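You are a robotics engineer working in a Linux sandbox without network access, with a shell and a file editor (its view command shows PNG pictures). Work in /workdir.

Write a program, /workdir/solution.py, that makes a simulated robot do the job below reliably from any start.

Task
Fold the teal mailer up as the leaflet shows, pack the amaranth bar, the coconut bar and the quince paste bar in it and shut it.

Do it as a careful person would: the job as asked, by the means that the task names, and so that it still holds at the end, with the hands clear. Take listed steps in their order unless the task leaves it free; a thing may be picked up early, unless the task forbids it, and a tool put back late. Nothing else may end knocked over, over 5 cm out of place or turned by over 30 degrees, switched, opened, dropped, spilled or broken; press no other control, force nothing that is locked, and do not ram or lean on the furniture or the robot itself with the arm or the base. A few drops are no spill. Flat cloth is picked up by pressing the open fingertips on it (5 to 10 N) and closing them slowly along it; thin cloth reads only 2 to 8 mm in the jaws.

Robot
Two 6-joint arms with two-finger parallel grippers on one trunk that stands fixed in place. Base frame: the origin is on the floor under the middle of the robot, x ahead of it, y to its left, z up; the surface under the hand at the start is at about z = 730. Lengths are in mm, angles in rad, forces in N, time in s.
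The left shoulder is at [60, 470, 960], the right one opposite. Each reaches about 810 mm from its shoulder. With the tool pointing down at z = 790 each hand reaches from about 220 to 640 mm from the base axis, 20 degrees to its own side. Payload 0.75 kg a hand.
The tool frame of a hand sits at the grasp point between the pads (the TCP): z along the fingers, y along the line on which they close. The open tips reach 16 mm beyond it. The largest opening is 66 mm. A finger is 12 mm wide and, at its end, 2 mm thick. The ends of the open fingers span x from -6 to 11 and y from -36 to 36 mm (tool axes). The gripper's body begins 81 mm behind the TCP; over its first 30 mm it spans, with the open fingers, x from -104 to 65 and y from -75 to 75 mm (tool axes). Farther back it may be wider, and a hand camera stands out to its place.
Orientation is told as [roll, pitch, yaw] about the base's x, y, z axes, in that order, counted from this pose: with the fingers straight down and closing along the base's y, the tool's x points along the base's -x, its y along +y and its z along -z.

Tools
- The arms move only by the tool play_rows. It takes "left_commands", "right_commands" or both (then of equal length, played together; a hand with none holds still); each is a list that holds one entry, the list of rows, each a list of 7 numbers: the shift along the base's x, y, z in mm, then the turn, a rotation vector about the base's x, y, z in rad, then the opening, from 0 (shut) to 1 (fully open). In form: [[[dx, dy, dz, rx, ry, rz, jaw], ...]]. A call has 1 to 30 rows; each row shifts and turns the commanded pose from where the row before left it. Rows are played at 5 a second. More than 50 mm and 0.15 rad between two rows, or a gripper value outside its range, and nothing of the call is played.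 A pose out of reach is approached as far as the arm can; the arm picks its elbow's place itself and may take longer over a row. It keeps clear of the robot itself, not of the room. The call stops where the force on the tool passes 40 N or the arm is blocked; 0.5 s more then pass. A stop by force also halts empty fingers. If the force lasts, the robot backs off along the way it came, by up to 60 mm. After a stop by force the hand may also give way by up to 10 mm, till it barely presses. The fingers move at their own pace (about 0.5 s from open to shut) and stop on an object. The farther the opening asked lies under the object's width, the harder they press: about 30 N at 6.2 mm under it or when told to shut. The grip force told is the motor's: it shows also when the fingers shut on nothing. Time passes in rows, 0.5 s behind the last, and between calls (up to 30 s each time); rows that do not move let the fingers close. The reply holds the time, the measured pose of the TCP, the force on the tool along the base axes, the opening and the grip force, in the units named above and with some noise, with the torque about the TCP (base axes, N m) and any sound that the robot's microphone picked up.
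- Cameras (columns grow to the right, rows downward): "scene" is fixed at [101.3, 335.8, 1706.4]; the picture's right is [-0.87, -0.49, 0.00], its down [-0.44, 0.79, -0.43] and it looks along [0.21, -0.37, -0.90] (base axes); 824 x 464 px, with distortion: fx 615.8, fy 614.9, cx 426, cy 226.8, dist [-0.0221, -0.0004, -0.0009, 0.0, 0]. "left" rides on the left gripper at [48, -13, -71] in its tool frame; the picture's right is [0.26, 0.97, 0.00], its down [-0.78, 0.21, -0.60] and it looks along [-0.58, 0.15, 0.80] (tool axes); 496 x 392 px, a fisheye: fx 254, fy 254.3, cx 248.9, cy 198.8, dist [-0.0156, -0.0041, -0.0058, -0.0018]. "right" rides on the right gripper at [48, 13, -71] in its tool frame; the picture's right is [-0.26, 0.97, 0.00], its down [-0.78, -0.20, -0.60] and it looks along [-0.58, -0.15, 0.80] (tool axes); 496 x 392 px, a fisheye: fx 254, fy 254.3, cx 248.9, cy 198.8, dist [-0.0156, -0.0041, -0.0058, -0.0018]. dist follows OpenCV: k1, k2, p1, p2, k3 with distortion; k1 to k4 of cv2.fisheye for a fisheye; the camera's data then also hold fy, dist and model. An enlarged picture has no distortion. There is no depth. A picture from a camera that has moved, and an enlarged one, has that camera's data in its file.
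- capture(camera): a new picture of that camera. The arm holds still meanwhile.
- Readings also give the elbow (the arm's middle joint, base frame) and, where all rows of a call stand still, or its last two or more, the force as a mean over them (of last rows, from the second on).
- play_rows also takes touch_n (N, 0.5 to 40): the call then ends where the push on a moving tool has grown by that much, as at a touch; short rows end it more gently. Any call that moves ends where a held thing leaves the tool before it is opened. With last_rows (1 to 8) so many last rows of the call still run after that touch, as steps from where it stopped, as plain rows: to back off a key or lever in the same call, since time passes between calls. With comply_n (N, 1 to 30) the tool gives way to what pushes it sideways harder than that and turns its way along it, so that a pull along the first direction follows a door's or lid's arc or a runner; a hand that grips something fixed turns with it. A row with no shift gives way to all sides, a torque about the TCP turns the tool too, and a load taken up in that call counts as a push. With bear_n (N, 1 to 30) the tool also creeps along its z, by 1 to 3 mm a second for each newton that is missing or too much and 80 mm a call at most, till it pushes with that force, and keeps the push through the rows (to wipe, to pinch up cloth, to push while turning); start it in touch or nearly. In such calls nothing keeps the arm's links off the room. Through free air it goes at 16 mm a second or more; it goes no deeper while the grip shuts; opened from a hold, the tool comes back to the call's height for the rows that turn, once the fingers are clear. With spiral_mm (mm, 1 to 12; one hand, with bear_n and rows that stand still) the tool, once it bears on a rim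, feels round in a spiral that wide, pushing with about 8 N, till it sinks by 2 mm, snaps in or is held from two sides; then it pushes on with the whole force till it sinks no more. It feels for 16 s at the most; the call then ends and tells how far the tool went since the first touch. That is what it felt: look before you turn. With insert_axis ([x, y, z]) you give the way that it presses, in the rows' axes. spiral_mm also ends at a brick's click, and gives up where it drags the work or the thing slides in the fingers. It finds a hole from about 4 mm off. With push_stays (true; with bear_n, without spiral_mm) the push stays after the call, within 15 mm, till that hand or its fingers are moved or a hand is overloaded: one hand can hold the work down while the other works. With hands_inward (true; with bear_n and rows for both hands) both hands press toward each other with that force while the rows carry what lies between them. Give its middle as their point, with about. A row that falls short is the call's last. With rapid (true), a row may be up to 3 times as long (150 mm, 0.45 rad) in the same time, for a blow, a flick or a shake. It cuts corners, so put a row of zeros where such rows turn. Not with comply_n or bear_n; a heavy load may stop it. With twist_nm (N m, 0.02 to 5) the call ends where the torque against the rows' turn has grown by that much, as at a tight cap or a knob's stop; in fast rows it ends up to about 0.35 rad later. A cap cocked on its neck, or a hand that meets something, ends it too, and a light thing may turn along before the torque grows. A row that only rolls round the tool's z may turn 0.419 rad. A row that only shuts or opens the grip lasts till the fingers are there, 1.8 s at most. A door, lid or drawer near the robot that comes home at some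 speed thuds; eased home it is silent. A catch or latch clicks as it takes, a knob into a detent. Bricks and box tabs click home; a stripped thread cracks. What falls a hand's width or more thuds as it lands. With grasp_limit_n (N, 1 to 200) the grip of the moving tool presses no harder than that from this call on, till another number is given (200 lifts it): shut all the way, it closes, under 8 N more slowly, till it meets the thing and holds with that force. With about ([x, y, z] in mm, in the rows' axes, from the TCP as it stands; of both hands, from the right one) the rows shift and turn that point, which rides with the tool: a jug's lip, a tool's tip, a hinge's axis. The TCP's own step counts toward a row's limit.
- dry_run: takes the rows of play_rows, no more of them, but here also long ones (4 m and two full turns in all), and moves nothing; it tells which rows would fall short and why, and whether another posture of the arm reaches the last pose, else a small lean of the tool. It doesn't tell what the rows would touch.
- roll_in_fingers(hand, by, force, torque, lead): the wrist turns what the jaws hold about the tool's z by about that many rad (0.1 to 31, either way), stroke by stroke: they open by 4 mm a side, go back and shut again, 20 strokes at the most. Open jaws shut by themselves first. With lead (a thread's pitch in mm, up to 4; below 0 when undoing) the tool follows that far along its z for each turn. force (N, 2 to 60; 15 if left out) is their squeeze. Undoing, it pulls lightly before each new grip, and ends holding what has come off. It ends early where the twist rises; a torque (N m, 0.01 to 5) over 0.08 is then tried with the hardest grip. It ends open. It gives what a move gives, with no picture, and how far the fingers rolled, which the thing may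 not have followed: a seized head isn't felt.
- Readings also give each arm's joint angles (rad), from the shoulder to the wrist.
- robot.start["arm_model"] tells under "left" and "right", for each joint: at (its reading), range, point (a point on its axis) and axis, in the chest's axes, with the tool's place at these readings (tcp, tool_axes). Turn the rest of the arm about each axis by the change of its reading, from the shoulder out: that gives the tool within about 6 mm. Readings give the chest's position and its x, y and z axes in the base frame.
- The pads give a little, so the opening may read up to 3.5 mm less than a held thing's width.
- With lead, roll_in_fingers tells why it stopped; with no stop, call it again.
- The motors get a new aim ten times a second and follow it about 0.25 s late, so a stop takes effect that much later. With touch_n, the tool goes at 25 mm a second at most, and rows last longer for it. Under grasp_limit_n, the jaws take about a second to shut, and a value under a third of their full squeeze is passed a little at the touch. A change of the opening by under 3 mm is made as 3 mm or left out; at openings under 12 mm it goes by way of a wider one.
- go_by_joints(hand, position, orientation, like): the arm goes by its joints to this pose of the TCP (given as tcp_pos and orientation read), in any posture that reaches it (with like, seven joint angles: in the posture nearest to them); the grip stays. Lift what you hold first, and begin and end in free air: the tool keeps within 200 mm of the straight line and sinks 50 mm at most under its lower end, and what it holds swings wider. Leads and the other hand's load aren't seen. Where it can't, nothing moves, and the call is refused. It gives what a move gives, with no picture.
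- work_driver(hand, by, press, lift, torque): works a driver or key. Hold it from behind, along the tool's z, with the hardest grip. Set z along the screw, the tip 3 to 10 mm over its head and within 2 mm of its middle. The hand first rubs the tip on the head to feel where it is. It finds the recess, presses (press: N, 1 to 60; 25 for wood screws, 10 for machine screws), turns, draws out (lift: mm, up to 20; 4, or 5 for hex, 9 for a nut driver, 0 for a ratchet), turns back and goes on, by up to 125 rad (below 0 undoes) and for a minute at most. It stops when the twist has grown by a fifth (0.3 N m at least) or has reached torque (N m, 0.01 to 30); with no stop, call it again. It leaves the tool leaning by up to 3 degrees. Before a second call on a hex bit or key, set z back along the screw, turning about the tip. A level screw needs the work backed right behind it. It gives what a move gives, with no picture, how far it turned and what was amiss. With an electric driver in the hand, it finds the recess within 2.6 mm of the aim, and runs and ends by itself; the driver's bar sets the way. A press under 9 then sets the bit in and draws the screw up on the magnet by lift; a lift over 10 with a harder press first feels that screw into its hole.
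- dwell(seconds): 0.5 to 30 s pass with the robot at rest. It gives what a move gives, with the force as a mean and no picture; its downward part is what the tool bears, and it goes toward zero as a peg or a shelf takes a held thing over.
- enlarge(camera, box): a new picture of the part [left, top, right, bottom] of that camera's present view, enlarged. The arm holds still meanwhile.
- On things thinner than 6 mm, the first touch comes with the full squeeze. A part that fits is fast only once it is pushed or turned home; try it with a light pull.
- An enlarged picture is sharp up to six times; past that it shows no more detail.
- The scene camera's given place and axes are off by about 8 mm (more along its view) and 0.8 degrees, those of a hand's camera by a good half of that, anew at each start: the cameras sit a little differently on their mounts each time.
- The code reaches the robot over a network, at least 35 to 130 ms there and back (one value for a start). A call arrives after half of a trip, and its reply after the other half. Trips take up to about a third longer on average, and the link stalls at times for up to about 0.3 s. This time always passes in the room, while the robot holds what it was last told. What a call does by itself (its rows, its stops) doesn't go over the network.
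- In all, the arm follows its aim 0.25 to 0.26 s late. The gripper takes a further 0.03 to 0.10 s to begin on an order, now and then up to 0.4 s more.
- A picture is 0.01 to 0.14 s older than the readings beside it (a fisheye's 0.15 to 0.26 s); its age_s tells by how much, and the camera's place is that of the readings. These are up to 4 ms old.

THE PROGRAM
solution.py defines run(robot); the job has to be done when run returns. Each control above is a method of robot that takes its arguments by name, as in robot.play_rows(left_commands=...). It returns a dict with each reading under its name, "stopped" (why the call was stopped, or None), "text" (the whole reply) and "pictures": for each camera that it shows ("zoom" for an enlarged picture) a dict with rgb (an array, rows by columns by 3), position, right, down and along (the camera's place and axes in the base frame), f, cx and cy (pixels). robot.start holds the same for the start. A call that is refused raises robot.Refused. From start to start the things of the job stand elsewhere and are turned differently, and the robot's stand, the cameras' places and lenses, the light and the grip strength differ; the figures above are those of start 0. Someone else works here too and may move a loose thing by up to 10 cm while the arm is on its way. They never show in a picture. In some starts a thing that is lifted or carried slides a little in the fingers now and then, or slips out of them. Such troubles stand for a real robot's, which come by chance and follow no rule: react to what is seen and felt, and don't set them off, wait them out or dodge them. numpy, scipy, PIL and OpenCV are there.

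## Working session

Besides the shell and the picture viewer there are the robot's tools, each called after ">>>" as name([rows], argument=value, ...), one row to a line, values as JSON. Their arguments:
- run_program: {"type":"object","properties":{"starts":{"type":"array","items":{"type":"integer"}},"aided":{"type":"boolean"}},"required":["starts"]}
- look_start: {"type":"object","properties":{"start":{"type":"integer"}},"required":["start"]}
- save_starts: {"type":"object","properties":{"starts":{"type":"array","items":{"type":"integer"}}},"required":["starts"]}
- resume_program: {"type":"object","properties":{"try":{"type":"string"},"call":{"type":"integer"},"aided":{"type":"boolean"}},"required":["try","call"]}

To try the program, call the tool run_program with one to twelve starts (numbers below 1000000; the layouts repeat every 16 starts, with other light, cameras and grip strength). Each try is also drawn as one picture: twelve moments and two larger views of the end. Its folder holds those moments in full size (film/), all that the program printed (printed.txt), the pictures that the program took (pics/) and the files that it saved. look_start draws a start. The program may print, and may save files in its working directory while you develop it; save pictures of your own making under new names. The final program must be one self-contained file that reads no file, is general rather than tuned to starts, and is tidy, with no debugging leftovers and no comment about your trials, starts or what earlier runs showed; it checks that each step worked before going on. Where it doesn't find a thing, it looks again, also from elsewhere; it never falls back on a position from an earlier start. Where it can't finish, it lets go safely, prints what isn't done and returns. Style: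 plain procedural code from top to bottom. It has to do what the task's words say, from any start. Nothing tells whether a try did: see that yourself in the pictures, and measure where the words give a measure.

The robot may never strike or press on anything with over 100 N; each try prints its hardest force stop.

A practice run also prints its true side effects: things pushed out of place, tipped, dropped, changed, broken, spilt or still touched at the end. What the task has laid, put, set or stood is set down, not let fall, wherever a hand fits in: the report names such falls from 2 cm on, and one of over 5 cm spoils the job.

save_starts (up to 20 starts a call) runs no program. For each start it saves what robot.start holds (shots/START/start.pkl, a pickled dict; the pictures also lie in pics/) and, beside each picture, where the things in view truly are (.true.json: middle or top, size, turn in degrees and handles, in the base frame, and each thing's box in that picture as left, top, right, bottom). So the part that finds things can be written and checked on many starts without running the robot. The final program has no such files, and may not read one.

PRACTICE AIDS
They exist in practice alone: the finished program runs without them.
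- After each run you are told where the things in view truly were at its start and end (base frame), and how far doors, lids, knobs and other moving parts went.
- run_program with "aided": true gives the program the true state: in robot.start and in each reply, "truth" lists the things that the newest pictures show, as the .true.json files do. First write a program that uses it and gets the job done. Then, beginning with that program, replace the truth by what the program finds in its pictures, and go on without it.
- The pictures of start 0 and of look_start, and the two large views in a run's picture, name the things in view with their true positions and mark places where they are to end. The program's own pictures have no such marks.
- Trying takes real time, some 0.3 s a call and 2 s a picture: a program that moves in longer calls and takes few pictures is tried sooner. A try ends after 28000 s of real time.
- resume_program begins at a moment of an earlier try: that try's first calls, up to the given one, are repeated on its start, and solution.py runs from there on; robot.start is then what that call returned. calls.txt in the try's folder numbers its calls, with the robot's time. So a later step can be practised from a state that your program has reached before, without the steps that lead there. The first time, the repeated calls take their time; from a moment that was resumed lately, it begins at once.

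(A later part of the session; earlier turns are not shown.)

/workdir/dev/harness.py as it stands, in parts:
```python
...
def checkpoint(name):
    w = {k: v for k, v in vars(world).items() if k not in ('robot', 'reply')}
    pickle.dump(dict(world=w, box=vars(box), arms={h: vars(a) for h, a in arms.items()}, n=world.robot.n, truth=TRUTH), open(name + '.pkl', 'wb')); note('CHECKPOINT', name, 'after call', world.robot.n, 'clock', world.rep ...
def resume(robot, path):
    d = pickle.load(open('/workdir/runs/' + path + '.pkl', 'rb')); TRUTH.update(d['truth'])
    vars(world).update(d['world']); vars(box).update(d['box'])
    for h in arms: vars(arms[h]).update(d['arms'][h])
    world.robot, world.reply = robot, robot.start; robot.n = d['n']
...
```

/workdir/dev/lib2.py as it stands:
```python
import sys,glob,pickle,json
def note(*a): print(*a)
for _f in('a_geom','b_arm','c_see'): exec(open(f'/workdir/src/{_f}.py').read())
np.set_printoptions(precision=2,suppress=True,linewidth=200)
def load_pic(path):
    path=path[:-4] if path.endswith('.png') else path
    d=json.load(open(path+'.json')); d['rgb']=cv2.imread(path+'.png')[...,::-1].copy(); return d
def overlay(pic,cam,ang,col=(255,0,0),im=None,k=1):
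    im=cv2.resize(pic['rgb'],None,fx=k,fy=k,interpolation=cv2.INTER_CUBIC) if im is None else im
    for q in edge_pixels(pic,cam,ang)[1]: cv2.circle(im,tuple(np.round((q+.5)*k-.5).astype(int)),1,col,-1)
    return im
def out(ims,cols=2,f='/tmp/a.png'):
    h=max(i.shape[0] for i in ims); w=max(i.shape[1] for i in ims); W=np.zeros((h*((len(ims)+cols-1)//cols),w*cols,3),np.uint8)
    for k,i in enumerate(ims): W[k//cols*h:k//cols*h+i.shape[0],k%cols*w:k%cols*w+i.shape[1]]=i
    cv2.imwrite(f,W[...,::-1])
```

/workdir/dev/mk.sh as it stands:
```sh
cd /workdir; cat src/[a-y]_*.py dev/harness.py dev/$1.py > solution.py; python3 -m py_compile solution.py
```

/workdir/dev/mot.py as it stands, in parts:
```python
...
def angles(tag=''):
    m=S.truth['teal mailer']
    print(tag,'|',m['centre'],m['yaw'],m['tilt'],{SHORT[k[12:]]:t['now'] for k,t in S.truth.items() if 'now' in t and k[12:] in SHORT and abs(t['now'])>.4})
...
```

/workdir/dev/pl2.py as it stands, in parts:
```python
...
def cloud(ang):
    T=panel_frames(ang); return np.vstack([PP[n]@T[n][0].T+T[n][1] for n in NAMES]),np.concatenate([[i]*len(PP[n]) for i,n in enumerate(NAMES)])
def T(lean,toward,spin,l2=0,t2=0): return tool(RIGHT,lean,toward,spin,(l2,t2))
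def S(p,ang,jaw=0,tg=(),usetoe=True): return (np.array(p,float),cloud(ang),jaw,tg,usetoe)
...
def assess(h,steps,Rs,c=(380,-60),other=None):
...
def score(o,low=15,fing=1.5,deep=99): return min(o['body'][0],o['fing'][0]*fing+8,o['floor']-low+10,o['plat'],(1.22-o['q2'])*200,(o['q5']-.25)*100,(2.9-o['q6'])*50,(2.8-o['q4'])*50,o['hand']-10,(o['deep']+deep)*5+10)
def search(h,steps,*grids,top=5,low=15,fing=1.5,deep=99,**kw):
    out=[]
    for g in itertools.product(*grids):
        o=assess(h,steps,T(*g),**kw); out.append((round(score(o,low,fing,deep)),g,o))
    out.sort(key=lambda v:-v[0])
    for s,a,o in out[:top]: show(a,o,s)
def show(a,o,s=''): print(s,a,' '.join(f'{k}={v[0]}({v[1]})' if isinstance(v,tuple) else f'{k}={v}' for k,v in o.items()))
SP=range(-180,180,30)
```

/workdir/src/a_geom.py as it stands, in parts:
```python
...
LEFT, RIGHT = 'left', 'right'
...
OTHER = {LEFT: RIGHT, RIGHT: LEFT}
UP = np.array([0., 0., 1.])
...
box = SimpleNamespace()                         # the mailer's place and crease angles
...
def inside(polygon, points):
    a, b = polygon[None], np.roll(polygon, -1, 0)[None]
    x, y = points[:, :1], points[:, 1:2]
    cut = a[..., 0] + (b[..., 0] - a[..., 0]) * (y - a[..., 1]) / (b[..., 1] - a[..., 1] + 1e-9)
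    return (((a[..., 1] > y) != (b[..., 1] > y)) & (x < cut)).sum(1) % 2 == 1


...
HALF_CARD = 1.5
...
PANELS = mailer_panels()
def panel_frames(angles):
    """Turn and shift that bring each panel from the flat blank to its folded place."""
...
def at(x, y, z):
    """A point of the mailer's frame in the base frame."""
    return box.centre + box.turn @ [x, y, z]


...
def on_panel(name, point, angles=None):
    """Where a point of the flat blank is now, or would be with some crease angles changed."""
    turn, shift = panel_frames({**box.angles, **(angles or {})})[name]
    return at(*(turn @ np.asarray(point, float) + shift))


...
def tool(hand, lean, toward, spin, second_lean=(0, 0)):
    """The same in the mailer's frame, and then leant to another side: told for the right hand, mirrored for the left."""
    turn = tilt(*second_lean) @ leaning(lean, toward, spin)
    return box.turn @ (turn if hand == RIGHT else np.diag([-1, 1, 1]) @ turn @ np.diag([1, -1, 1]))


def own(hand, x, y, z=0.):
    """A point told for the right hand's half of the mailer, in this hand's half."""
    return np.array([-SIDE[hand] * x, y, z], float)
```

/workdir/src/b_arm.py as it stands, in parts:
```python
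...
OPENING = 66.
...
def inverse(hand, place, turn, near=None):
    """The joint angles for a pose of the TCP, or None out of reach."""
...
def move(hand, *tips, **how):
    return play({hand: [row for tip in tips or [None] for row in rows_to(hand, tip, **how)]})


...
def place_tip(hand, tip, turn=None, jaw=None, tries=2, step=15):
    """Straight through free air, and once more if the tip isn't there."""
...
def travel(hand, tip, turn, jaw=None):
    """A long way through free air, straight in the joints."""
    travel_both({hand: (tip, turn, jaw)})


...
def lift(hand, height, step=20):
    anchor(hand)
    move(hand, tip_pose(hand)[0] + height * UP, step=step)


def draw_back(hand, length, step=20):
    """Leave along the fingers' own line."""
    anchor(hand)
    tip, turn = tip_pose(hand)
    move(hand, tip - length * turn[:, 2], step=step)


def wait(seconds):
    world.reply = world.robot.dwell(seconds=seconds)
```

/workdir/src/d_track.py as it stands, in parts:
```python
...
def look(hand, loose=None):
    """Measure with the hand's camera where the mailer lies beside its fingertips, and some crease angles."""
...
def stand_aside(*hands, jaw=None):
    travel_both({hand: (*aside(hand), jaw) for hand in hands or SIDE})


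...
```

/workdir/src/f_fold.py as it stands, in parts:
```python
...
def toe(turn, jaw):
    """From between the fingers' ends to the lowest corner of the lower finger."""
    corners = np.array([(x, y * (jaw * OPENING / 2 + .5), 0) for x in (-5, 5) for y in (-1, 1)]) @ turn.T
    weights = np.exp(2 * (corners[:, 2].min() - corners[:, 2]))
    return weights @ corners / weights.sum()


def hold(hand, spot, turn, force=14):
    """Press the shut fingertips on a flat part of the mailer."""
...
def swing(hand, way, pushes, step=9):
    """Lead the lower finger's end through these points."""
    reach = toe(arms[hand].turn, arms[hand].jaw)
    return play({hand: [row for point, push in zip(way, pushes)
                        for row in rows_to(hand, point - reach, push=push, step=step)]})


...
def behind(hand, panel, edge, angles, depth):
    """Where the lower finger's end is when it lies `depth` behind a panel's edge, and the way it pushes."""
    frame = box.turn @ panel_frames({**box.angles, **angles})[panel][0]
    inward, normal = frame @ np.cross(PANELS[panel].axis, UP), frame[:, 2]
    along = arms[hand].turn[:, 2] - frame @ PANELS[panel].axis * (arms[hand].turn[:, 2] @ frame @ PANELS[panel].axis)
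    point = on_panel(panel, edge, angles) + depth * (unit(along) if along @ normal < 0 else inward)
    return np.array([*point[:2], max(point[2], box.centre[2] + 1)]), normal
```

```bash
cd /workdir; python3 - <<'E'
import json,glob
for f in glob.glob('shots/15/pics/*.true.json')+glob.glob('shots/0/pics/*scene*.true.json'):
  d=json.load(open(f)); print(f,type(d))
  for t in (d if isinstance(d,list) else d.get('things',d)):
    if 'shots/0' in f: print({k:v for k,v in t.items() if k not in('box','axis','pivot','handles')})
E
cat > dev/p9.py <<'E'
exec(open('/workdir/dev/pl2.py').read())
base={'tuck':104,'front':87,'back':86}
C=(378,-55)
def ep(name,e,ang,gap=6,r=38,z=30): return on_panel(name,(79.9+r,(51.5+z)*(1 if 'back' in name else -1),-gap),{**ang,name:e})
hp=(-35,-15,1.5)
print('holder'); search(LEFT,[S(hp,base,0,('floor',))],(20,30,40),(180,200,220,240),range(-180,180,30),c=C,top=6)
H=(LEFT,hp,T(30,210,0),0)
n='right back ear'
for e,g in((0,14),(45,6),(90,6),(120,5),(150,5)):
    print(n,e); search(RIGHT,[S(ep(n,e,base,g),{**base,n:e},0,(n,),False)],(15,25,35,45),(-90,-65,-45,-25,0,20),SP,c=C,other=H,top=4,deep=3)
E
time python3 dev/p9.py
```

```text
shots/15/pics/000_scene.true.json <class 'dict'>
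shots/15/pics/000_right.true.json <class 'dict'>
shots/15/pics/000_left.true.json <class 'dict'>
shots/0/pics/000_scene.true.json <class 'dict'>
{'name': 'teal mailer', 'centre': [243.0, -29.0, 731.0], 'size': [166.0, 103.0, 3.0], 'yaw': -93.0, 'tilt': 0, 'foot_top_z': [730.0, 733.0]}
{'name': 'amaranth bar', 'centre': [468.0, 235.0, 738.0], 'size': [90.0, 36.0, 16.0], 'yaw': 36.0, 'tilt': 0, 'foot_top_z': [730.0, 746.0]}
{'name': 'teal mailer inside', 'top': [247.0, -29.0, 733.0], 'size': [122.0, 76.0], 'yaw': -93.0}
{'name': 'coconut bar', 'centre': [345.0, 233.0, 738.0], 'size': [90.0, 32.0, 16.0], 'yaw': -76.0, 'tilt': 0, 'foot_top_z': [730.0, 746.0]}
{'name': 'quince paste bar', 'centre': [437.0, 145.0, 738.0], 'size': [80.0, 36.0, 16.0], 'yaw': -8.0, 'tilt': 0, 'foot_top_z': [730.0, 746.0]}
{'name': 'teal mailer back wall', 'centre': [324.0, -34.0, 731.0], 'moves': 'turns', 'now': -0.0, 'shut_open': [90.0, 0.0]}
{'name': 'teal mailer lid', 'centre': [404.0, -38.0, 731.0], 'moves': 'turns', 'now': -0.0, 'shut_open': [90.0, 0.0]}
{'name': 'teal mailer right lid wing', 'centre': [399.0, -131.0, 731.0], 'moves': 'turns', 'now': 0.0, 'shut_open': [90.0, 0.0]}
{'name': 'teal mailer right back ear', 'centre': [317.0, -136.0, 731.0], 'moves': 'turns', 'now': 0.0, 'shut_open': [90.0, 0.0]}
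{'name': 'teal mailer tuck flap', 'centre': [479.0, -42.0, 731.0], 'moves': 'turns', 'now': -0.0, 'shut_open': [90.0, 0.0]}
{'name': 'teal mailer left lid wing', 'centre': [409.0, 55.0, 731.0], 'moves': 'turns', 'now': 0.0, 'shut_open': [90.0, 0.0]}
{'name': 'teal mailer left back ear', 'centre': [328.0, 69.0, 731.0], 'moves': 'turns', 'now': 0.0, 'shut_open': [90.0, 0.0]}
{'name': 'teal mailer right outer wall', 'centre': [237.0, -142.0, 731.0], 'moves': 'turns', 'now': -0.0, 'shut_open': [90.0, 0.0]}
{'name': 'teal mailer right wall top', 'centre': [235.0, -175.0, 731.0], 'moves': 'turns', 'now': -0.0, 'shut_open': [90.0, 0.0]}
{'name': 'teal mailer left outer wall', 'centre': [249.0, 84.0, 731.0], 'moves': 'turns', 'now': -0.0, 'shut_open': [90.0, 0.0]}
{'name': 'teal mailer right inner wall', 'centre': [234.0, -207.0, 731.0], 'moves': 'turns', 'now': -0.0, 'shut_open': [90.0, 0.0]}
holder
14 (20, 200, 90) body=14(motor/tuck@0) fing=5(front@0) floor=60 plat=50 q5=0.6 q2=0.84 q6=2.3 q4=0.1 hand=99 deep=0 ymin=-24 ymax=23
7 (20, 200, -180) body=7(rail/lid@0) fing=3(front@0) floor=63 plat=93 q5=0.62 q2=0.85 q6=0.7 q4=0.1 hand=99 deep=0 ymin=-30 ymax=18
7 (20, 200, 0) body=7(rail/left wing@0) fing=3(front@0) floor=67 plat=93 q5=0.6 q2=0.84 q6=2.5 q4=0.1 hand=99 deep=0 ymin=-29 ymax=18
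7 (30, 200, 90) body=7(rail/left front ear@0) fing=1(left front ear@0) floor=41 plat=43 q5=0.32 q2=0.79 q6=2.5 q4=0.4 hand=99 deep=0 ymin=-21 ymax=89
6 (20, 220, 90) body=13(rail/left front ear@0) fing=-1(front@0) floor=62 plat=37 q5=0.59 q2=0.84 q6=2.0 q4=0.1 hand=99 deep=0 ymin=-27 ymax=20
6 (30, 200, 0) body=9(rail/left front ear@0) fing=-1(left front ear@0) floor=41 plat=87 q5=0.32 q2=0.79 q6=2.2 q4=0.4 hand=99 deep=0 ymin=-29 ymax=132
right back ear 0
25 (45, 0, -120) body=26(rail/right wing@0) fing=17(right wing@0) floor=38 plat=205 q5=0.78 q2=0.69 q6=0.1 q4=1.2 hand=99 deep=0 ymin=-291 ymax=-171
25 (45, 0, -30) body=33(rail/right wing@0) fing=15(right wing@0) floor=54 plat=190 q5=0.77 q2=0.68 q6=1.7 q4=1.2 hand=99 deep=0 ymin=-240 ymax=-169
25 (45, 0, 0) body=33(housing/right wing@0) fing=23(right wing@0) floor=48 plat=189 q5=0.77 q2=0.67 q6=2.2 q4=1.3 hand=99 deep=0 ymin=-277 ymax=-169
25 (45, 20, 0) body=35(motor/right wing@0) fing=20(right wing@0) floor=50 plat=211 q5=1.05 q2=0.79 q6=1.8 q4=1.0 hand=99 deep=0 ymin=-229 ymax=-169
right back ear 45
25 (45, 0, -60) body=31(motor/right wing@0) fing=18(right wing@0) floor=43 plat=162 q5=0.73 q2=0.62 q6=1.3 q4=1.4 hand=99 deep=0 ymin=-282 ymax=-164
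25 (45, 0, -30) body=30(housing/right wing@0) fing=24(right wing@0) floor=56 plat=153 q5=0.73 q2=0.61 q6=1.8 q4=1.4 hand=99 deep=0 ymin=-213 ymax=-163
25 (45, 0, 0) body=30(housing/right wing@0) fing=16(right wing@0) floor=50 plat=152 q5=0.72 q2=0.61 q6=2.3 q4=1.4 hand=99 deep=0 ymin=-195 ymax=-162
25 (45, 0, 120) body=35(cube/right wing@0) fing=19(right wing@0) floor=41 plat=113 q5=0.72 q2=0.61 q6=1.9 q4=1.4 hand=99 deep=0 ymin=-284 ymax=-164
right back ear 90
25 (45, 0, 90) body=25(rail/right wing@0) fing=14(right wing@0) floor=43 plat=94 q5=0.68 q2=0.6 q6=2.4 q4=1.4 hand=99 deep=0 ymin=-258 ymax=-140
21 (45, -25, 150) body=24(cube/right wing@0) fing=25(right front ear@0) floor=27 plat=78 q5=0.46 q2=0.53 q6=0.6 q4=2.2 hand=99 deep=0 ymin=-313 ymax=-137
20 (45, -65, -180) body=23(rail/right front ear@0) fing=8(right front ear@0) floor=41 plat=42 q5=0.45 q2=0.52 q6=1.6 q4=2.3 hand=69 deep=0 ymin=-183 ymax=-136
20 (45, -65, 90) body=26(rail/right front ear@0) fing=9(right front ear@0) floor=29 plat=21 q5=0.45 q2=0.53 q6=0 q4=2.2 hand=58 deep=0 ymin=-188 ymax=-136
right back ear 120
17 (45, -25, 150) body=19(rail/right wing@0) fing=19(right front ear@0) floor=27 plat=81 q5=0.42 q2=0.55 q6=0.6 q4=2.2 hand=93 deep=0 ymin=-292 ymax=-117
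16 (45, -65, 90) body=19(rail/right front ear@0) fing=5(right front ear@0) floor=29 plat=23 q5=0.44 q2=0.56 q6=0.1 q4=2.1 hand=38 deep=0 ymin=-172 ymax=-115
15 (45, -65, -180) body=15(rail/right front ear@0) fing=7(right front ear@0) floor=41 plat=45 q5=0.43 q2=0.55 q6=1.7 q4=2.1 hand=49 deep=0 ymin=-162 ymax=-115
15 (45, -25, -30) body=15(rail/right wing@0) fing=19(right front ear@0) floor=52 plat=83 q5=0.41 q2=0.55 q6=2.5 q4=2.2 hand=91 deep=0 ymin=-153 ymax=-117
right back ear 150
9 (45, -65, 90) body=16(motor/right front ear@0) fing=12(front@0) floor=28 plat=36 q5=0.42 q2=0.59 q6=0.2 q4=2.0 hand=19 deep=0 ymin=-156 ymax=-99
8 (45, -65, 120) body=8(cube/tuck@0) fing=5(front@0) floor=26 plat=43 q5=0.41 q2=0.59 q6=0.7 q4=2.1 hand=22 deep=0 ymin=-207 ymax=-100
6 (45, -65, 150) body=6(cube/tuck@0) fing=4(front@0) floor=32 plat=41 q5=0.41 q2=0.59 q6=1.3 q4=2.1 hand=48 deep=0 ymin=-232 ymax=-99
4 (45, -90, 150) body=7(rail/tuck@0) fing=2(front@0) floor=41 plat=36 q5=0.7 q2=0.67 q6=2.0 q4=1.3 hand=14 deep=0 ymin=-118 ymax=-76
real	0m8.578s
user	0m7.566s
sys	0m0.828s
```

```bash
cd /workdir; cat > dev/p9.py <<'E'
exec(open('/workdir/dev/pl2.py').read())
base={'tuck':104,'front':85,'back':83}
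C=(378,-55)
def ep(name,e,ang,gap=6,r=38,z=30): return on_panel(name,(79.9+r,(51.5+z)*(1 if 'back' in name else -1),-gap),{**ang,name:e})
for hp,hh in (((-35,-8,1.5),(20,200,90)),((-45,-8,1.5),(24,195,90))):
  H=(LEFT,hp,T(*hh),0); show(('hold',hp,hh),assess(LEFT,[S(hp,base,0,('floor',))],H[2],c=C))
  n='right back ear'; E=((0,14),(45,6),(90,6),(120,5),(148,5))
  st=[S(ep(n,e,base,g),{**base,n:e},0,(n,),False) for e,g in E]
  out=[]
  for l in (35,45):
   for t0 in (0,-15):
    for t1 in (-45,-60,-75):
      for s0 in range(-180,180,30):
       for ds in (0,-45):
        Rs=[T(l,np.interp(e,[45,140],[t0,t1]),s0+np.interp(e,[45,140],[0,ds])) for e,g in E]
        o=assess(RIGHT,st,Rs,c=C,other=H); out.append((round(score(o,deep=3)),(l,t0,t1,s0,ds),o))
  out.sort(key=lambda v:-v[0])
  for s,a,o in out[:7]: show(a,o,s)
  n='right front ear'; b2={**base,'right back ear':88}
  st=[S(ep(n,e,b2,g),{**b2,n:e},0,(n,),False) for e,g in E]
  print(n); search(RIGHT,st,(15,25,35,45),(-60,-30,-15,0,15),SP,c=C,other=H,top=7,deep=3)
E
time python3 dev/p9.py
```

```text
 ('hold', (-35, -8, 1.5), (20, 200, 90)) body=14(cube/left wing@0) fing=13(front@0) floor=60 plat=57 q5=0.61 q2=0.85 q6=2.3 q4=0.1 hand=99 deep=0 ymin=-24 ymax=23
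5 (45, 0, -75, -180, -45) body=9(cube/tuck@4) fing=3(right front ear@3) floor=24 plat=36 q5=0.39 q2=0.69 q6=1.3 q4=2.7 hand=24 deep=0 ymin=-355 ymax=-98
4 (45, 0, -75, 150, 0) body=8(rail/front@4) fing=3(right front ear@3) floor=26 plat=35 q5=0.39 q2=0.68 q6=1.6 q4=2.7 hand=14 deep=0 ymin=-352 ymax=-98
1 (45, 0, -75, 120, 0) body=11(cube/tuck@4) fing=5(front@3) floor=27 plat=38 q5=0.4 q2=0.68 q6=1.9 q4=2.7 hand=11 deep=-1 ymin=-291 ymax=-98
0 (45, -15, -60, -180, 0) body=3(rail/right front ear@4) fing=16(right front ear@3) floor=22 plat=54 q5=0.35 q2=0.62 q6=1.6 q4=2.8 hand=19 deep=-1 ymin=-354 ymax=-101
0 (45, -15, -60, -180, -45) body=10(cube/tuck@4) fing=6(right front ear@3) floor=22 plat=43 q5=0.36 q2=0.62 q6=0.8 q4=2.8 hand=27 deep=-1 ymin=-354 ymax=-101
0 (45, -15, -60, -150, -45) body=6(rail/right front ear@4) fing=12(right front ear@4) floor=36 plat=48 q5=0.35 q2=0.63 q6=1.3 q4=2.8 hand=25 deep=-3 ymin=-344 ymax=-101
0 (45, -15, -60, -120, 0) body=2(rail/tuck@4) fing=8(right front ear@3) floor=36 plat=51 q5=0.34 q2=0.62 q6=2.7 q4=2.8 hand=17 deep=-1 ymin=-289 ymax=-101
right front ear
17 (45, 0, -120) body=17(rail/tuck@4) fing=6(front@4) floor=38 plat=69 q5=0.61 q2=0.58 q6=0.6 q4=1.7 hand=61 deep=0 ymin=-291 ymax=-103
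14 (35, 0, 120) body=16(cube/right wing@2) fing=5(front@4) floor=58 plat=14 q5=0.49 q2=0.53 q6=2.2 q4=1.5 hand=46 deep=-2 ymin=-206 ymax=-103
14 (45, 0, 120) body=16(cube/right wing@3) fing=4(front@4) floor=38 plat=14 q5=0.61 q2=0.57 q6=1.8 q4=1.8 hand=62 deep=-1 ymin=-291 ymax=-103
12 (45, 0, -30) body=12(housing/tuck@4) fing=3(front@4) floor=53 plat=54 q5=0.61 q2=0.57 q6=2.1 q4=1.7 hand=61 deep=0 ymin=-240 ymax=-102
11 (35, 0, 150) body=17(rail/right wing@3) fing=2(front@4) floor=55 plat=48 q5=0.49 q2=0.53 q6=1.7 q4=1.5 hand=49 deep=0 ymin=-206 ymax=-101
11 (45, 0, 150) body=25(rail/right wing@4) fing=2(front@4) floor=27 plat=48 q5=0.61 q2=0.57 q6=1.3 q4=1.8 hand=61 deep=0 ymin=-352 ymax=-102
10 (45, 0, 90) body=22(cube/right wing@3) fing=6(front@4) floor=39 plat=10 q5=0.61 q2=0.57 q6=2.3 q4=1.8 hand=63 deep=-1 ymin=-290 ymax=-105
 ('hold', (-45, -8, 1.5), (24, 195, 90)) body=12(cube/left wing@0) fing=13(left front ear@0) floor=52 plat=58 q5=0.5 q2=0.81 q6=2.4 q4=0.3 hand=99 deep=0 ymin=-11 ymax=36
6 (45, 0, -75, -150, -45) body=6(rail/front@4) fing=8(front@4) floor=26 plat=40 q5=0.39 q2=0.69 q6=1.9 q4=2.6 hand=22 deep=0 ymin=-352 ymax=-98
5 (45, 0, -75, -180, -45) body=9(cube/tuck@4) fing=3(right front ear@3) floor=24 plat=36 q5=0.39 q2=0.69 q6=1.3 q4=2.7 hand=37 deep=0 ymin=-355 ymax=-98
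5 (45, 0, -75, 120, 0) body=11(cube/tuck@4) fing=5(front@3) floor=27 plat=38 q5=0.4 q2=0.68 q6=1.9 q4=2.7 hand=21 deep=-1 ymin=-291 ymax=-98
5 (45, 0, -75, 150, 0) body=8(rail/front@4) fing=3(right front ear@3) floor=26 plat=35 q5=0.39 q2=0.68 q6=1.6 q4=2.7 hand=30 deep=0 ymin=-352 ymax=-98
4 (45, 0, -75, 90, -45) body=4(rail/tuck@4) fing=3(right front ear@3) floor=39 plat=30 q5=0.39 q2=0.68 q6=2.5 q4=2.7 hand=19 deep=0 ymin=-290 ymax=-96
2 (45, 0, -75, -60, 0) body=2(cube/front@4) fing=6(front@3) floor=40 plat=45 q5=0.38 q2=0.69 q6=2.7 q4=2.6 hand=14 deep=0 ymin=-289 ymax=-97
0 (45, -15, -60, -180, 0) body=3(rail/right front ear@4) fing=16(right front ear@3) floor=22 plat=54 q5=0.35 q2=0.62 q6=1.6 q4=2.8 hand=36 deep=-1 ymin=-354 ymax=-101
right front ear
17 (45, 0, -120) body=17(rail/tuck@4) fing=6(front@4) floor=38 plat=69 q5=0.61 q2=0.58 q6=0.6 q4=1.7 hand=80 deep=0 ymin=-291 ymax=-103
14 (35, 0, 120) body=16(cube/right wing@2) fing=5(front@4) floor=58 plat=14 q5=0.49 q2=0.53 q6=2.2 q4=1.5 hand=64 deep=-2 ymin=-206 ymax=-103
14 (45, 0, 120) body=16(cube/right wing@3) fing=4(front@4) floor=38 plat=14 q5=0.61 q2=0.57 q6=1.8 q4=1.8 hand=81 deep=-1 ymin=-291 ymax=-103
12 (45, 0, -30) body=12(housing/tuck@4) fing=3(front@4) floor=53 plat=54 q5=0.61 q2=0.57 q6=2.1 q4=1.7 hand=79 deep=0 ymin=-240 ymax=-102
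11 (35, 0, 150) body=17(rail/right wing@3) fing=2(front@4) floor=55 plat=48 q5=0.49 q2=0.53 q6=1.7 q4=1.5 hand=68 deep=0 ymin=-206 ymax=-101
11 (45, 0, 150) body=25(rail/right wing@4) fing=2(front@4) floor=27 plat=48 q5=0.61 q2=0.57 q6=1.3 q4=1.8 hand=80 deep=0 ymin=-352 ymax=-102
10 (45, 0, 90) body=22(cube/right wing@3) fing=6(front@4) floor=39 plat=10 q5=0.61 q2=0.57 q6=2.3 q4=1.8 hand=80 deep=-1 ymin=-290 ymax=-105
real	0m25.800s
user	0m23.577s
sys	0m2.287s
```

```bash
cd /workdir; cat >> src/f_fold.py <<'E'


def finger_edges(turn, jaw):
    """Points along the edges of both fingers, from between their ends."""
    return np.array([(x, side * (jaw * OPENING / 2 + y), -up) for up in range(0, 64, 3) for side in (-1, 1)
                     for x in (-5 - .339 * up, 5 + .209 * up) for y in (.088 * up, 1 + .408 * up)]) @ turn.T


def touching(panel, point, angles, turn, gap=0):
    """Where the shut fingers' tip is when they lie against a panel's outside, ending over this point."""
    frame, shift = panel_frames({**box.angles, **angles})[panel]
    fingers = finger_edges(turn, 0) @ box.turn @ frame + point
    over = fingers[inside(PANELS[panel].outline, fingers), 2]
    return on_panel(panel, point - (over.max(initial=0) + HALF_CARD + gap) * UP, angles)
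E
cat > dev/opt.py <<'E'
exec(open('/workdir/dev/pl2.py').read())
from scipy.optimize import differential_evolution
def fine(o,low=15,ylim=-285):
    return min(o['body'][0],o['fing'][0]*1.5+8,o['floor']-low+10,o['plat']-10,(1.22-o['q2'])*200,(o['q5']-.25)*100,(2.9-o['q6'])*50,(2.8-o['q4'])*50,o['hand']-10,(o['ymin']-ylim)*.5+10)
def optimise(f,bounds,n=25,seed=0,pop=10,**kw):
    r=differential_evolution(lambda x:-fine(f(x),**kw),bounds,maxiter=n,popsize=pop,seed=seed,tol=0,polish=False)
    show(np.round(r.x,1),f(r.x),round(-r.fun)); return r.x
E
cat > dev/p9.py <<'E'
exec(open('/workdir/dev/opt.py').read())
base={'tuck':104,'front':85,'back':83}
C=(385,-55)
H=(LEFT,(-42,-8,1.5),T(22,198,90),0)
def stroke(n,E,b):
    CL={e:cloud({**b,n:e}) for e in E}
    def f(x):
        l,t,s,z=x; R=T(l,t,s); p=np.array([79.9+38,(51.5+z)*(1 if 'back' in n else -1),0])
        return assess(RIGHT,[(touching(n,p,{**b,n:e},R),CL[e],0,(n,),False) for e in E],R,c=C,other=H)
    return f
import sys
if sys.argv[1]=='a':
  for sp in ((-180,-60),(-60,60),(60,180)):
    optimise(stroke('right back ear',(35,90,143),base),[(10,45),(-120,20),sp,(20,38)],n=12)
else:
  for sp in ((-180,-60),(-60,60),(60,180)):
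    optimise(stroke('right front ear',(0,90,143),{**base,'right back ear':88}),[(5,45),(-100,40),sp,(20,38)],n=12)
  for sp in ((-180,-60),(-60,60),(60,180)):
    optimise(stroke('right back ear',(0,50,95),base),[(10,45),(-60,40),sp,(20,38)],n=8)
E
(python3 dev/p9.py a > /tmp/a.txt & python3 dev/p9.py b > /tmp/b.txt; wait); cat /tmp/a.txt; echo; cat /tmp/b.txt
```

```text
10 [ 44. -25. -81.  36.] body=10(housing/right wing@2) fing=20(right wing@2) floor=52 plat=106 q5=0.36 q2=0.56 q6=1.5 q4=2.1 hand=63 deep=0 ymin=-201 ymax=-107
13 [ 45. -23. -47.  28.] body=13(housing/right wing@2) fing=14(right wing@2) floor=53 plat=93 q5=0.4 q2=0.59 q6=2.1 q4=2.1 hand=62 deep=-1 ymin=-235 ymax=-105
13 [ 42. -75. 158.  37.] body=13(cube/tuck@2) fing=13(right front ear@1) floor=56 plat=54 q5=0.39 q2=0.58 q6=1.9 q4=1.9 hand=23 deep=-1 ymin=-189 ymax=-103

18 [  38.   -9. -166.   36.] body=20(rail/right wing@1) fing=10(front@2) floor=50 plat=55 q5=0.43 q2=0.51 q6=0.7 q4=1.7 hand=68 deep=-1 ymin=-205 ymax=-104
18 [ 45. -13. -58.  36.] body=23(housing/right wing@2) fing=7(front@2) floor=54 plat=58 q5=0.47 q2=0.52 q6=2.0 q4=2.1 hand=72 deep=0 ymin=-206 ymax=-107
17 [ 37.   7. 146.  30.] body=17(cube/tuck@2) fing=6(front@2) floor=54 plat=56 q5=0.6 q2=0.57 q6=1.8 q4=1.4 hand=63 deep=0 ymin=-222 ymax=-102
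21 [ 43. -16. -64.  34.] body=21(rail/right wing@0) fing=10(right wing@0) floor=52 plat=119 q5=0.47 q2=0.61 q6=1.5 q4=1.7 hand=93 deep=-1 ymin=-220 ymax=-133
27 [ 44. -12. -36.  37.] body=27(housing/right wing@2) fing=15(right wing@0) floor=59 plat=120 q5=0.54 q2=0.61 q6=1.9 q4=1.6 hand=99 deep=-2 ymin=-206 ymax=-133
15 [ 43. -13.  81.  38.] body=15(rail/right wing@0) fing=17(right wing@0) floor=50 plat=79 q5=0.5 q2=0.6 q6=2.4 q4=1.6 hand=95 deep=-1 ymin=-200 ymax=-133
```

```bash
cd /workdir; cat > dev/p9.py <<'E'
exec(open('/workdir/dev/opt.py').read())
base={'tuck':104,'front':85,'back':83}
C=(385,-55)
H=(LEFT,(-42,-8,1.5),T(22,198,90),0)
def stroke(n,E,b):
    CL={e:cloud({**b,n:e}) for e in E}
    def f(x):
        l,t,s,z=x; R=T(l,t,s); p=np.array([79.9+38,(51.5+z)*(1 if 'back' in n else -1),0])
        return assess(RIGHT,[(touching(n,p,{**b,n:e},R),CL[e],0,(n,),False) for e in E],R,c=C,other=H)
    return f
fb=stroke('right back ear',(0,35,90,120,143),base); ff=stroke('right front ear',(0,45,90,143),{**base,'right back ear':88})
for x in ((45,-20,-50,30),(45,-16,-55,32),(46,-15,-60,32),(48,-15,-55,30),(45,-20,-60,33),(48,-20,-55,30)):
    show(x,fb(x)); show(x,ff(x))
R=T(46,-18,-55)
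for n in('right back ear','right front ear'):
  for e in (0,45,90,120,143): print(n,e,touching(n,np.array([79.9+38,(51.5+31)*(1 if 'back' in n else -1),0]),{**base,n:e},R),on_panel(n,(79.9+38,(51.5+31)*(1 if 'back' in n else -1),0),{**base,n:e}))
E
python3 dev/p9.py
```

```text
 (45, -20, -50, 30) body=8(housing/right wing@4) fing=11(right wing@4) floor=52 plat=100 q5=0.43 q2=0.62 q6=1.9 q4=1.9 hand=65 deep=-1 ymin=-239 ymax=-105
 (45, -20, -50, 30) body=32(housing/tuck@3) fing=1(front@3) floor=54 plat=47 q5=0.44 q2=0.52 q6=2.3 q4=2.3 hand=74 deep=0 ymin=-239 ymax=-108
 (45, -16, -55, 32) body=4(housing/right wing@4) fing=7(right wing@4) floor=51 plat=112 q5=0.47 q2=0.62 q6=1.7 q4=1.8 hand=69 deep=-1 ymin=-239 ymax=-105
 (45, -16, -55, 32) body=26(housing/right wing@3) fing=4(front@3) floor=52 plat=56 q5=0.47 q2=0.53 q6=2.1 q4=2.2 hand=74 deep=-1 ymin=-239 ymax=-107
 (46, -15, -60, 32) body=3(housing/right wing@4) fing=7(right wing@4) floor=45 plat=115 q5=0.5 q2=0.63 q6=1.6 q4=1.8 hand=72 deep=-1 ymin=-290 ymax=-106
 (46, -15, -60, 32) body=20(housing/right wing@3) fing=5(front@3) floor=47 plat=55 q5=0.5 q2=0.53 q6=2.0 q4=2.2 hand=75 deep=-1 ymin=-290 ymax=-107
 (48, -15, -55, 30) body=1(housing/right wing@4) fing=7(right wing@4) floor=42 plat=109 q5=0.54 q2=0.65 q6=1.8 q4=1.9 hand=74 deep=0 ymin=-290 ymax=-106
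 (48, -15, -55, 30) body=24(housing/right wing@3) fing=2(front@3) floor=44 plat=56 q5=0.54 q2=0.55 q6=2.2 q4=2.2 hand=77 deep=-1 ymin=-290 ymax=-107
 (45, -20, -60, 33) body=5(housing/right wing@4) fing=11(right wing@4) floor=51 plat=106 q5=0.43 q2=0.61 q6=1.8 q4=1.9 hand=67 deep=-1 ymin=-238 ymax=-106
 (45, -20, -60, 33) body=29(housing/right wing@3) fing=5(front@3) floor=52 plat=51 q5=0.44 q2=0.51 q6=2.2 q4=2.3 hand=74 deep=0 ymin=-220 ymax=-108
 (48, -20, -55, 30) body=5(housing/right wing@4) fing=11(right wing@4) floor=46 plat=97 q5=0.49 q2=0.63 q6=2.0 q4=2.0 hand=70 deep=-1 ymin=-290 ymax=-105
 (48, -20, -55, 30) body=33(housing/right wing@3) fing=1(front@3) floor=47 plat=50 q5=0.52 q2=0.54 q6=2.3 q4=2.4 hand=77 deep=-1 ymin=-290 ymax=-109
right back ear 0 [118.  72.  29.] [118.  55.  31.]
right back ear 45 [110.  32.  34.] [107.  29.  34.]
right back ear 90 [84. 18. 35.] [80. 18. 35.]
right back ear 120 [65. 20. 35.] [61. 23. 35.]
right back ear 143 [53. 28. 34.] [50. 33. 34.]
right front ear 0 [118. -63.  30.] [118. -54.  31.]
right front ear 45 [111. -31.  33.] [107. -27.  33.]
right front ear 90 [ 84. -16.  34.] [ 80. -16.  34.]
right front ear 120 [ 63. -20.  34.] [ 61. -21.  34.]
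right front ear 143 [ 55. -24.  34.] [ 50. -31.  33.]
```

```bash
cd /workdir; cat > dev/f7.py <<'E'

def fold_ear(hand, end, top=148, seconds=10):
    name, turn = f'{hand} {end} ear', tool(hand, 44, -20, -48)
    spot = own(hand, 118, 85.5 if end == 'back' else -85.5)
    first = box.angles.get(name, 0)
    travel(hand, touching(name, spot, {}, turn, 8) - 60 * turn[:, 2], turn, 0); look(hand)
    place_tip(hand, touching(name, spot, {}, turn, 8), tries=1)
    move(hand, *[touching(name, spot, {name: e}, turn) for e in np.linspace(first, top, 8)], step=9); st(hand, name)
    wait(seconds)
    move(hand, *[touching(name, spot, {name: e}, turn, 3) for e in (125, 100, 75)], step=12); draw_back(hand, 70); st(hand, name + ' off', True)
def body(robot):
    resume(robot, '030_start15/c5')
    turn = tool(RIGHT, 38, 0, 0, (8, 90)); o = toe(turn, 1); edge = np.array([15, 211.4, -1.5])
    a0 = box.angles['back']; l0 = box.angles['lid']; out = box.turn[:, 1]
    p0 = behind(RIGHT, 'lid', edge, {}, 18)[0]
    travel(RIGHT, at(110, 60, 190), turn, 1)
    travel(RIGHT, p0 + 8 * out - 85 * turn[:, 2] - o, turn, 1); look(RIGHT)
    p0 = behind(RIGHT, 'lid', edge, {}, 18)[0]
    place_tip(RIGHT, p0 + 8 * out - o, tries=1)
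    for A in (np.arange(a0, 91, 8), np.arange(98, 147, 8)):
        W = [behind(RIGHT, 'lid', edge, {'back': a, 'lid': l0 + min(10, (a - a0) / 3)}, np.interp(a, [25, 70], [16, 26])) for a in A]
        swing(RIGHT, [w[0] for w in W], [1.5 * w[1] for w in W], 14); st(RIGHT, 'back')
    wait(30); wait(10); st(RIGHT, 'dwelt')
    W = [behind(RIGHT, 'lid', edge + (0, 0, -2), {'back': a}, 20) for a in np.arange(143, 78, -12)]
    swing(RIGHT, [w[0] for w in W], [0 * w[1] for w in W], 20); lift(RIGHT, 60); st(RIGHT, 'back done', True)
    stand_aside(RIGHT); lift(LEFT, 90)
    checkpoint('c6')
    for hand in (RIGHT, LEFT):
        hold(OTHER[hand], (42, -8), tool(OTHER[hand], 22, -18, 90), 16)
        fold_ear(hand, 'back'); fold_ear(hand, 'front')
        draw_back(OTHER[hand], 95)
    checkpoint('c7')
E
sh dev/mk.sh f7
```

```text
(no output)
```

>>> resume_program(try="030_start15", call=140, aided=true)

```text
start 15: the program ran to its end; ended at 438 s after 62 calls; force stops 0; side effects: gift box flap is still touched; picture: runs/032_start15/film.png
truly, at the start (base frame, mm): teal mailer middle [295.0, -44.0, 731.0], turned -120.0 degrees; amaranth bar middle [446.0, 205.0, 738.0], turned -85.0 degrees; teal mailer inside top [299.0, -46.0, 733.0], turned -120.0 degrees; coconut bar middle [249.0, 225.0, 738.0], turned -98.0 degrees; quince paste bar middle [563.0, 185.0, 738.0], turned 134.0 degrees; teal mailer front wall middle [225.0, -5.0, 731.0], turned to 0.0 degrees (shut 90.0, open 0.0); teal mailer back wall middle [366.0, -85.0, 731.0], turned to -0.0 degrees (shut 90.0, open 0.0); teal mailer left outer wall middle [351.0, 54.0, 731.0], turned to -0.0 degrees (shut 90.0, open 0.0); teal mailer left inner wall middle [383.0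, 110.0, 731.0], turned to -0.0 degrees (shut 90.0, open 0.0); teal mailer left front ear middle [277.0, 84.0, 731.0], turned to -0.0 degrees (shut 90.0, open 0.0); teal mailer right outer wall middle [239.0, -143.0, 731.0], turned to -0.0 degrees (shut 90.0, open 0.0); teal mailer left back ear middle [415.0, 5.0, 731.0], turned to 0.0 degrees (shut 90.0, open 0.0); teal mailer right front ear middle [175.0, -94.0, 731.0], turned to -0.0 degrees (shut 90.0, open 0.0); teal mailer left wall top middle [368.0, 82.0, 731.0], turned to -0.0 degrees (shut 90.0, open 0.0); teal mailer right back ear middle [314.0, -173.0, 731.0], turned to 0.0 degrees (shut 90.0, open 0.0); teal mailer right wall top middle [223.0, -171.0, 731.0], turned to -0.0 degrees (shut 90.0, open 0.0)
truly, at the end (base frame, mm): teal mailer middle [443.0, -157.0, 798.0], turned -59.0 degrees; amaranth bar middle [446.0, 205.0, 738.0], turned -85.0 degrees; teal mailer inside top [445.0, -154.0, 800.0], turned -59.0 degrees; coconut bar middle [249.0, 225.0, 738.0], turned -98.0 degrees; quince paste bar middle [563.0, 185.0, 738.0], turned 134.0 degrees; teal mailer lid middle [472.0, -100.0, 912.0], turned to 7.3 degrees (shut 90.0, open 0.0); teal mailer tuck flap middle [441.0, -102.0, 959.0], turned to 90.9 degrees (shut 90.0, open 0.0); teal mailer back wall middle [482.0, -119.0, 836.0], turned to 72.5 degrees (shut 90.0, open 0.0); teal mailer front wall middle [389.0, -184.0, 814.0], turned to 81.9 degrees (shut 90.0, open 0.0); teal mailer left lid wing middle [425.0, -23.0, 886.0], turned to -0.8 degrees (shut 90.0, open 0.0); teal mailer left back ear middle [431.0, -36.0, 806.0], turned to 1.1 degrees (shut 90.0, open 0.0); teal mailer left front ear middle [338.0, -101.0, 784.0], turned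 to -0.7 degrees (shut 90.0, open 0.0); teal mailer right back ear middle [505.0, -199.0, 860.0], turned to 82.3 degrees (shut 90.0, open 0.0); teal mailer left outer wall middle [386.0, -64.0, 766.0], turned to 0.0 degrees (shut 90.0, open 0.0); teal mailer right lid wing middle [519.0, -176.0, 939.0], turned to 0.1 degrees (shut 90.0, open 0.0); teal mailer left inner wall middle [354.0, -11.0, 748.0], turned to 0.0 degrees (shut 90.0, open 0.0)
truly, parts that move: teal mailer front wall turns from 90 (shut) to 0 (open) degrees: 0 at the start, 0 to 101.3 on the way, 81.9 at the end; teal mailer back wall turns from 90 (shut) to 0 (open) degrees: -0 at the start, -0 to 90.8 on the way, 72.5 at the end; teal mailer left outer wall turns from 90 (shut) to 0 (open) degrees: -0 at the start, -0 to 0.6 on the way, 0 at the end; teal mailer left inner wall turns from 90 (shut) to 0 (open) degrees: -0 at the start, -0 to -0 on the way, 0 at the end; teal mailer left front ear turns from 90 (shut) to 0 (open) degrees: -0 at the start, -0.7 to -0 on the way, -0.7 at the end; teal mailer right outer wall turns from 90 (shut) to 0 (open) degrees: -0 at the start, -0.5 to 0.1 on the way, -0 at the end; teal mailer left back ear turns from 90 (shut) to 0 (open) degrees: 0 at the start, -10 to 1.1 on the way, 1.1 at the end; teal mailer right front ear turns from 90 (shut) to 0 (open) degrees: -0 at the start, -0.7 to 16.3 on the way, 5.1 at the end
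```

```bash
cd /workdir; cat $(ls -d runs/* | tail -1)/log.txt | cut -c1-250
```

```text
look right 136 [1.  0.2 0.7] moved [-1.6  0.8  0.6] offset [ 0.4  0.1 -0.1]
[146 t=257] back (48) | est [381.1 -55.9] -90.0 back=25 tuck=103 front=82 | true [377.0, -54.0] -90.0 0 front=82 back=91 tuck=103 lid=8
      toe [ 15.3  37.4 133.9] tip [ 11.4   4.7 141.6] plan [ 12.1   5.4 141. ] F [-2.1  5.5 -2.1] w 65.9
[148 t=261] back (55) | est [377.1 -55.9] -90.0 back=25 tuck=103 front=82 | true [377.0, -54.0] -90.0 0 LBear=-4 front=82 back=91 tuck=103 lid=20
      toe [ 15.9 -58.5  67. ] tip [ 12.  -91.2  74.7] plan [ 11.2 -93.7  73. ] F [-0.4  2.4  3.6] w 65.9
[151 t=302] dwelt (49) | est [376.8 -55.7] -90.0 back=25 tuck=103 front=82 | true [376.0, -54.0] -90.0 0 LBear=-10 front=81 back=91 tuck=103 lid=20
      toe [ 16.8 -62.   62.5] tip [ 12.9 -94.8  70.3] plan [ 11.3 -93.4  73. ] F [-0.7  1.2  2.5] w 65.9
[154 t=307] back done (106) | est [376.4 -55.7] -90.1 front=81 back=84 tuck=103 lid=9 | true [376.0, -54.0] -90.0 0 front=81 back=84 tuck=103 lid=9
      toe [ 16.6  72.7 194.4] tip [ 12.7  39.9 202.1] plan [ 11.3  38.9 204.7] F [-0.5 -0.3 -2.6] w 65.9
CHECKPOINT c6 after call 156 clock 312.0
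   hold l tip [-44.   -5.2   0.9] plan [-41.9  -3.9   2. ] F [ 7.2  3.6 20.9] w 0.0
look right 171 [0.5 0.3 0.4] moved [ 3.2  1.5 -0.5] offset [0.4 0.1 0.5]
[164 t=329] right back ear (61) | est [374.5 -52.2] -89.9 front=81 back=84 tuck=103 lid=9 | true [374.0, -51.0] -89.0 0 front=81 back=71 RBear=137 tuck=103 lid=8
      toe [54.3 24.9 31.6] tip [52.  28.1 34.7] plan [51.2 29.4 36.3] F [ 3.4 -3.4  1.7] w 0.0
[168 t=343] right back ear off (163) | est [374.2 -51.9] -89.9 front=81 back=71 RBear=82 tuck=103 lid=8 | true [374.0, -50.0] -89.0 0 front=81 back=71 RBear=82 tuck=103 lid=8
      toe [142.8   0.4  86.5] tip [140.5   3.5  89.6] plan [142.3   3.6  88.5] F [-1.9  4.2 -2.9] w 0.0
look right 195 [0.4 0.5 0.6] moved [ 0.7  0.9 -0.4] offset [0.4 0.1 0. ]
[173 t=350] right front ear (143) | est [386.4 -44.7] -81.3 front=81 back=71 RBear=82 tuck=103 lid=8 | true [386.0, -43.0] -81.0 0 front=100 RFear=16 back=71 RBear=82 tuck=103 lid=8
      toe [ 54.4 -55.   33.3] tip [ 52.6 -51.5  36.4] plan [ 51.9 -50.9  38.2] F [ 3.7 -4.5  3.1] w 0.0
[177 t=365] right front ear off (185) | est [395.1 -39.8] -71.3 front=82 RFear=5 back=71 RBear=82 tuck=103 lid=8 | true [395.0, -38.0] -71.0 0 front=82 RFear=5 back=71 RBear=82 tuck=103 lid=8
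      toe [131.1 -83.9  87.6] tip [130.  -80.2  90.7] plan [130.6 -80.4  90.2] F [-1.4  4.4 -3.4] w 0.0
CUT None []
CUT None []
CUT None []
   hold r tip [48.6 -3.8 45.7] plan [48.6 -3.8 45.7] F [ 1.4 -4.6  1.5] w 0.0
look left 153 [0.6 0.3 0.5] moved [7.  1.6 1.3] offset [0. 0. 0.]
[187 t=389] left back ear (5) | est [392.9 -28.3] -72.3 front=82 RFear=5 back=71 RBear=82 tuck=103 lid=8 | true [386.0, -97.0] -63.0 0 front=82 RFear=5 back=72 RBear=82 tuck=103 lid=8
      toe [-55.1  30.9  30.4] tip [-52.9  34.1  33.5] plan [-46.1  35.5  40. ] F [-4.7 -1.5  2. ] w 0.0
[191 t=403] left back ear off (9) | est [398.  -28.7] -71.3 front=82 RFear=5 back=72 RBear=82 tuck=103 lid=8 | true [387.0, -98.0] -63.0 0 front=82 RFear=5 back=72 RBear=82 tuck=103 lid=8
      toe [-151.1    6.1   85.6] tip [-148.8    9.3   88.7] plan [-148.7    8.9   89.3] F [ 4.7  2.  -2.8] w 0.0
CUT None []
look left 0 [5.  5.  2.5] moved [ 0. -0. -0.] offset [0.  0.  1.3]
CUT None []
CUT None []
[197 t=419] left front ear (7) | est [399.2 -26.5] -73.8 front=82 RFear=5 back=72 RBear=82 tuck=103 lid=8 | true [387.0, -98.0] -63.0 0 front=82 RFear=5 back=72 RBear=82 tuck=103 lid=8
      toe [-195.3  -80.3   52.6] tip [-193.2  -77.    55.7] plan [-193.2  -77.    55.7] F [ -6.8 -11.8  22.9] w 0.0
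[201 t=436] left front ear off (9) | est [393.3 -28.4] -69.5 front=82 RFear=5 back=72 RBear=82 tuck=103 lid=8 | true [387.0, -98.0] -63.0 0 front=82 RFear=5 back=72 RBear=82 tuck=103 lid=8
      toe [-151.1  -12.6   67.7] tip [-148.7   -9.4   70.8] plan [-147.7  -16.8   79.1] F [ 3.2  1.9 -4.5] w 0.0
CHECKPOINT c7 after call 202 clock 438.4
```

```bash
cd /workdir; grep -n "" runs/032_start15/calls.txt | sed -n 38,48p | cut -c1-330; cat > dev/p9.py <<'E'
exec(open('/workdir/dev/opt.py').read())
base={'tuck':104,'front':82,'back':84,'lid':9}
C=(378,-55)
b2={**base,'right back ear':85,'right front ear':85}
hp=(38,-8,1.5)
for h in ((22,-18,90),(22,-18,-90),(20,-30,180),(20,-30,0),(25,-40,150)):
    R=T(*h); show(h,assess(RIGHT,[S(hp,b2,0,('floor',))],R,c=C)); print('    ',np.round(inverse(RIGHT,MC@tcp(hp,R,0)+(*C,731),MC@R)*10),np.round(inverse(RIGHT,MC@tcp(hp-95*R[:,2],R,0)+(*C,731),MC@R)*10))
def fh(x):
    return assess(RIGHT,[S((x[3],x[4],1.5),b2,0,('floor',))],T(*x[:3]),c=C)
for sp in ((-180,-60),(-60,60),(60,180)): optimise(fh,[(5,40),(-100,20),sp,(25,50),(-25,20)],n=15)
H=(LEFT,(-42,-8,1.5),T(22,198,90),0)
def stroke(n,E,b):
    CL={e:cloud({**b,n:e}) for e in E}
    def f(x):
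        l,t,s,z=x; R=T(l,t,s); p=np.array([79.9+38,(51.5+z)*(1 if 'back' in n else -1),0])
        return assess(RIGHT,[(touching(n,p,{**b,n:e},R),CL[e],0,(n,),False) for e in E],R,c=C,other=H)
    return f
fb=stroke('right back ear',(0,35,90,120,143),base); ff=stroke('right front ear',(0,45,90,143),{**base,'right back ear':88})
for x in ((44,-20,-48,13),(40,-20,-48,13),(40,-10,-48,13)):
    show(x,fb(x)); show(x,ff(x))
E
python3 dev/p9.py
```

```text
38:38 58.5 s play_rows
39:39 63.6 s play_rows
40:40 64.0 s capture
41:41 65.3 s play_rows
42:42 66.1 s play_rows
43:43 67.3 s play_rows
44:44 68.6 s play_rows
45:45 70.6 s play_rows
46:46 70.8 s enlarge
47:47 72.0 s play_rows
48:48 72.2 s enlarge
 (22, -18, 90) body=4(rail/tuck@0) fing=-7(right front ear@0) floor=56 plat=57 q5=0.37 q2=0.63 q6=2.7 q4=0.5 hand=99 deep=0 ymin=-138 ymax=-90
     [  8.   6.  18.   5.   4. -27.] [  8.   3.  20.   4.   5. -27.]
 (22, -18, -90) body=-10(housing/right wing@0) fing=-6(right front ear@0) floor=57 plat=119 q5=0.38 q2=0.64 q6=0.4 q4=0.5 hand=99 deep=0 ymin=-138 ymax=-91
     [ 8.  6. 18.  5.  4.  4.] [ 8.  4. 19.  4.  5.  5.]
 (20, -30, 180) body=3(rail/right wing@0) fing=-2(right front ear@0) floor=68 plat=94 q5=0.36 q2=0.63 q6=2.3 q4=0.2 hand=99 deep=0 ymin=-130 ymax=-83
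     [ 9.  6. 18.  2.  4. 23.] [ 8.  3. 19.  1.  5. 23.]
 (20, -30, 0) body=4(rail/lid@0) fing=1(right front ear@0) floor=63 plat=94 q5=0.37 q2=0.63 q6=0.9 q4=0.2 hand=99 deep=0 ymin=-130 ymax=-82
     [ 9.  6. 18.  2.  4. -9.] [ 9.  3. 19.  1.  5. -8.]
 (25, -40, 150) body=12(cube/tuck@0) fing=-3(front@0) floor=54 plat=72 q5=0.2 q2=0.61 q6=3.0 q4=0 hand=99 deep=0 ymin=-130 ymax=-82
     [ 9.  6. 19. -0.  2. 30.] [ 9.  3. 21. -0.  3. 30.]
12 [  11.  -78. -177.   32.  -16.] body=13(rail/lid@0) fing=3(front@0) floor=75 plat=84 q5=0.68 q2=0.69 q6=2.6 q4=0.2 hand=99 deep=0 ymin=-109 ymax=-73
14 [ 17. -86.  -1.  34.  -8.] body=15(rail/lid@0) fing=4(front@0) floor=66 plat=83 q5=0.66 q2=0.7 q6=0.3 q4=0.4 hand=99 deep=0 ymin=-103 ymax=-68
19 [ 20. -87.  92.  40.  -1.] body=19(motor/tuck@0) fing=8(front@0) floor=66 plat=35 q5=0.61 q2=0.69 q6=1.8 q4=0.5 hand=99 deep=0 ymin=-115 ymax=-77
 (44, -20, -48, 13) body=-7(housing/right wing@4) fing=8(right wing@4) floor=37 plat=91 q5=0.43 q2=0.64 q6=2.1 q4=2.0 hand=59 deep=-1 ymin=-286 ymax=-105
 (44, -20, -48, 13) body=16(housing/right wing@3) fing=0(front@3) floor=37 plat=40 q5=0.44 q2=0.56 q6=2.5 q4=2.4 hand=75 deep=0 ymin=-286 ymax=-108
 (40, -20, -48, 13) body=-7(housing/right wing@4) fing=6(right wing@4) floor=44 plat=96 q5=0.35 q2=0.63 q6=1.9 q4=1.9 hand=53 deep=-3 ymin=-284 ymax=-105
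 (40, -20, -48, 13) body=10(housing/lid@3) fing=-1(front@3) floor=44 plat=41 q5=0.35 q2=0.54 q6=2.4 q4=2.4 hand=68 deep=0 ymin=-284 ymax=-109
 (40, -10, -48, 13) body=-7(housing/right wing@4) fing=-2(right wing@4) floor=42 plat=120 q5=0.47 q2=0.66 q6=1.6 q4=1.5 hand=59 deep=-2 ymin=-284 ymax=-105
 (40, -10, -48, 13) body=-1(housing/right wing@3) fing=0(front@3) floor=42 plat=52 q5=0.43 q2=0.57 q6=2.1 q4=2.0 hand=67 deep=0 ymin=-284 ymax=-105
```

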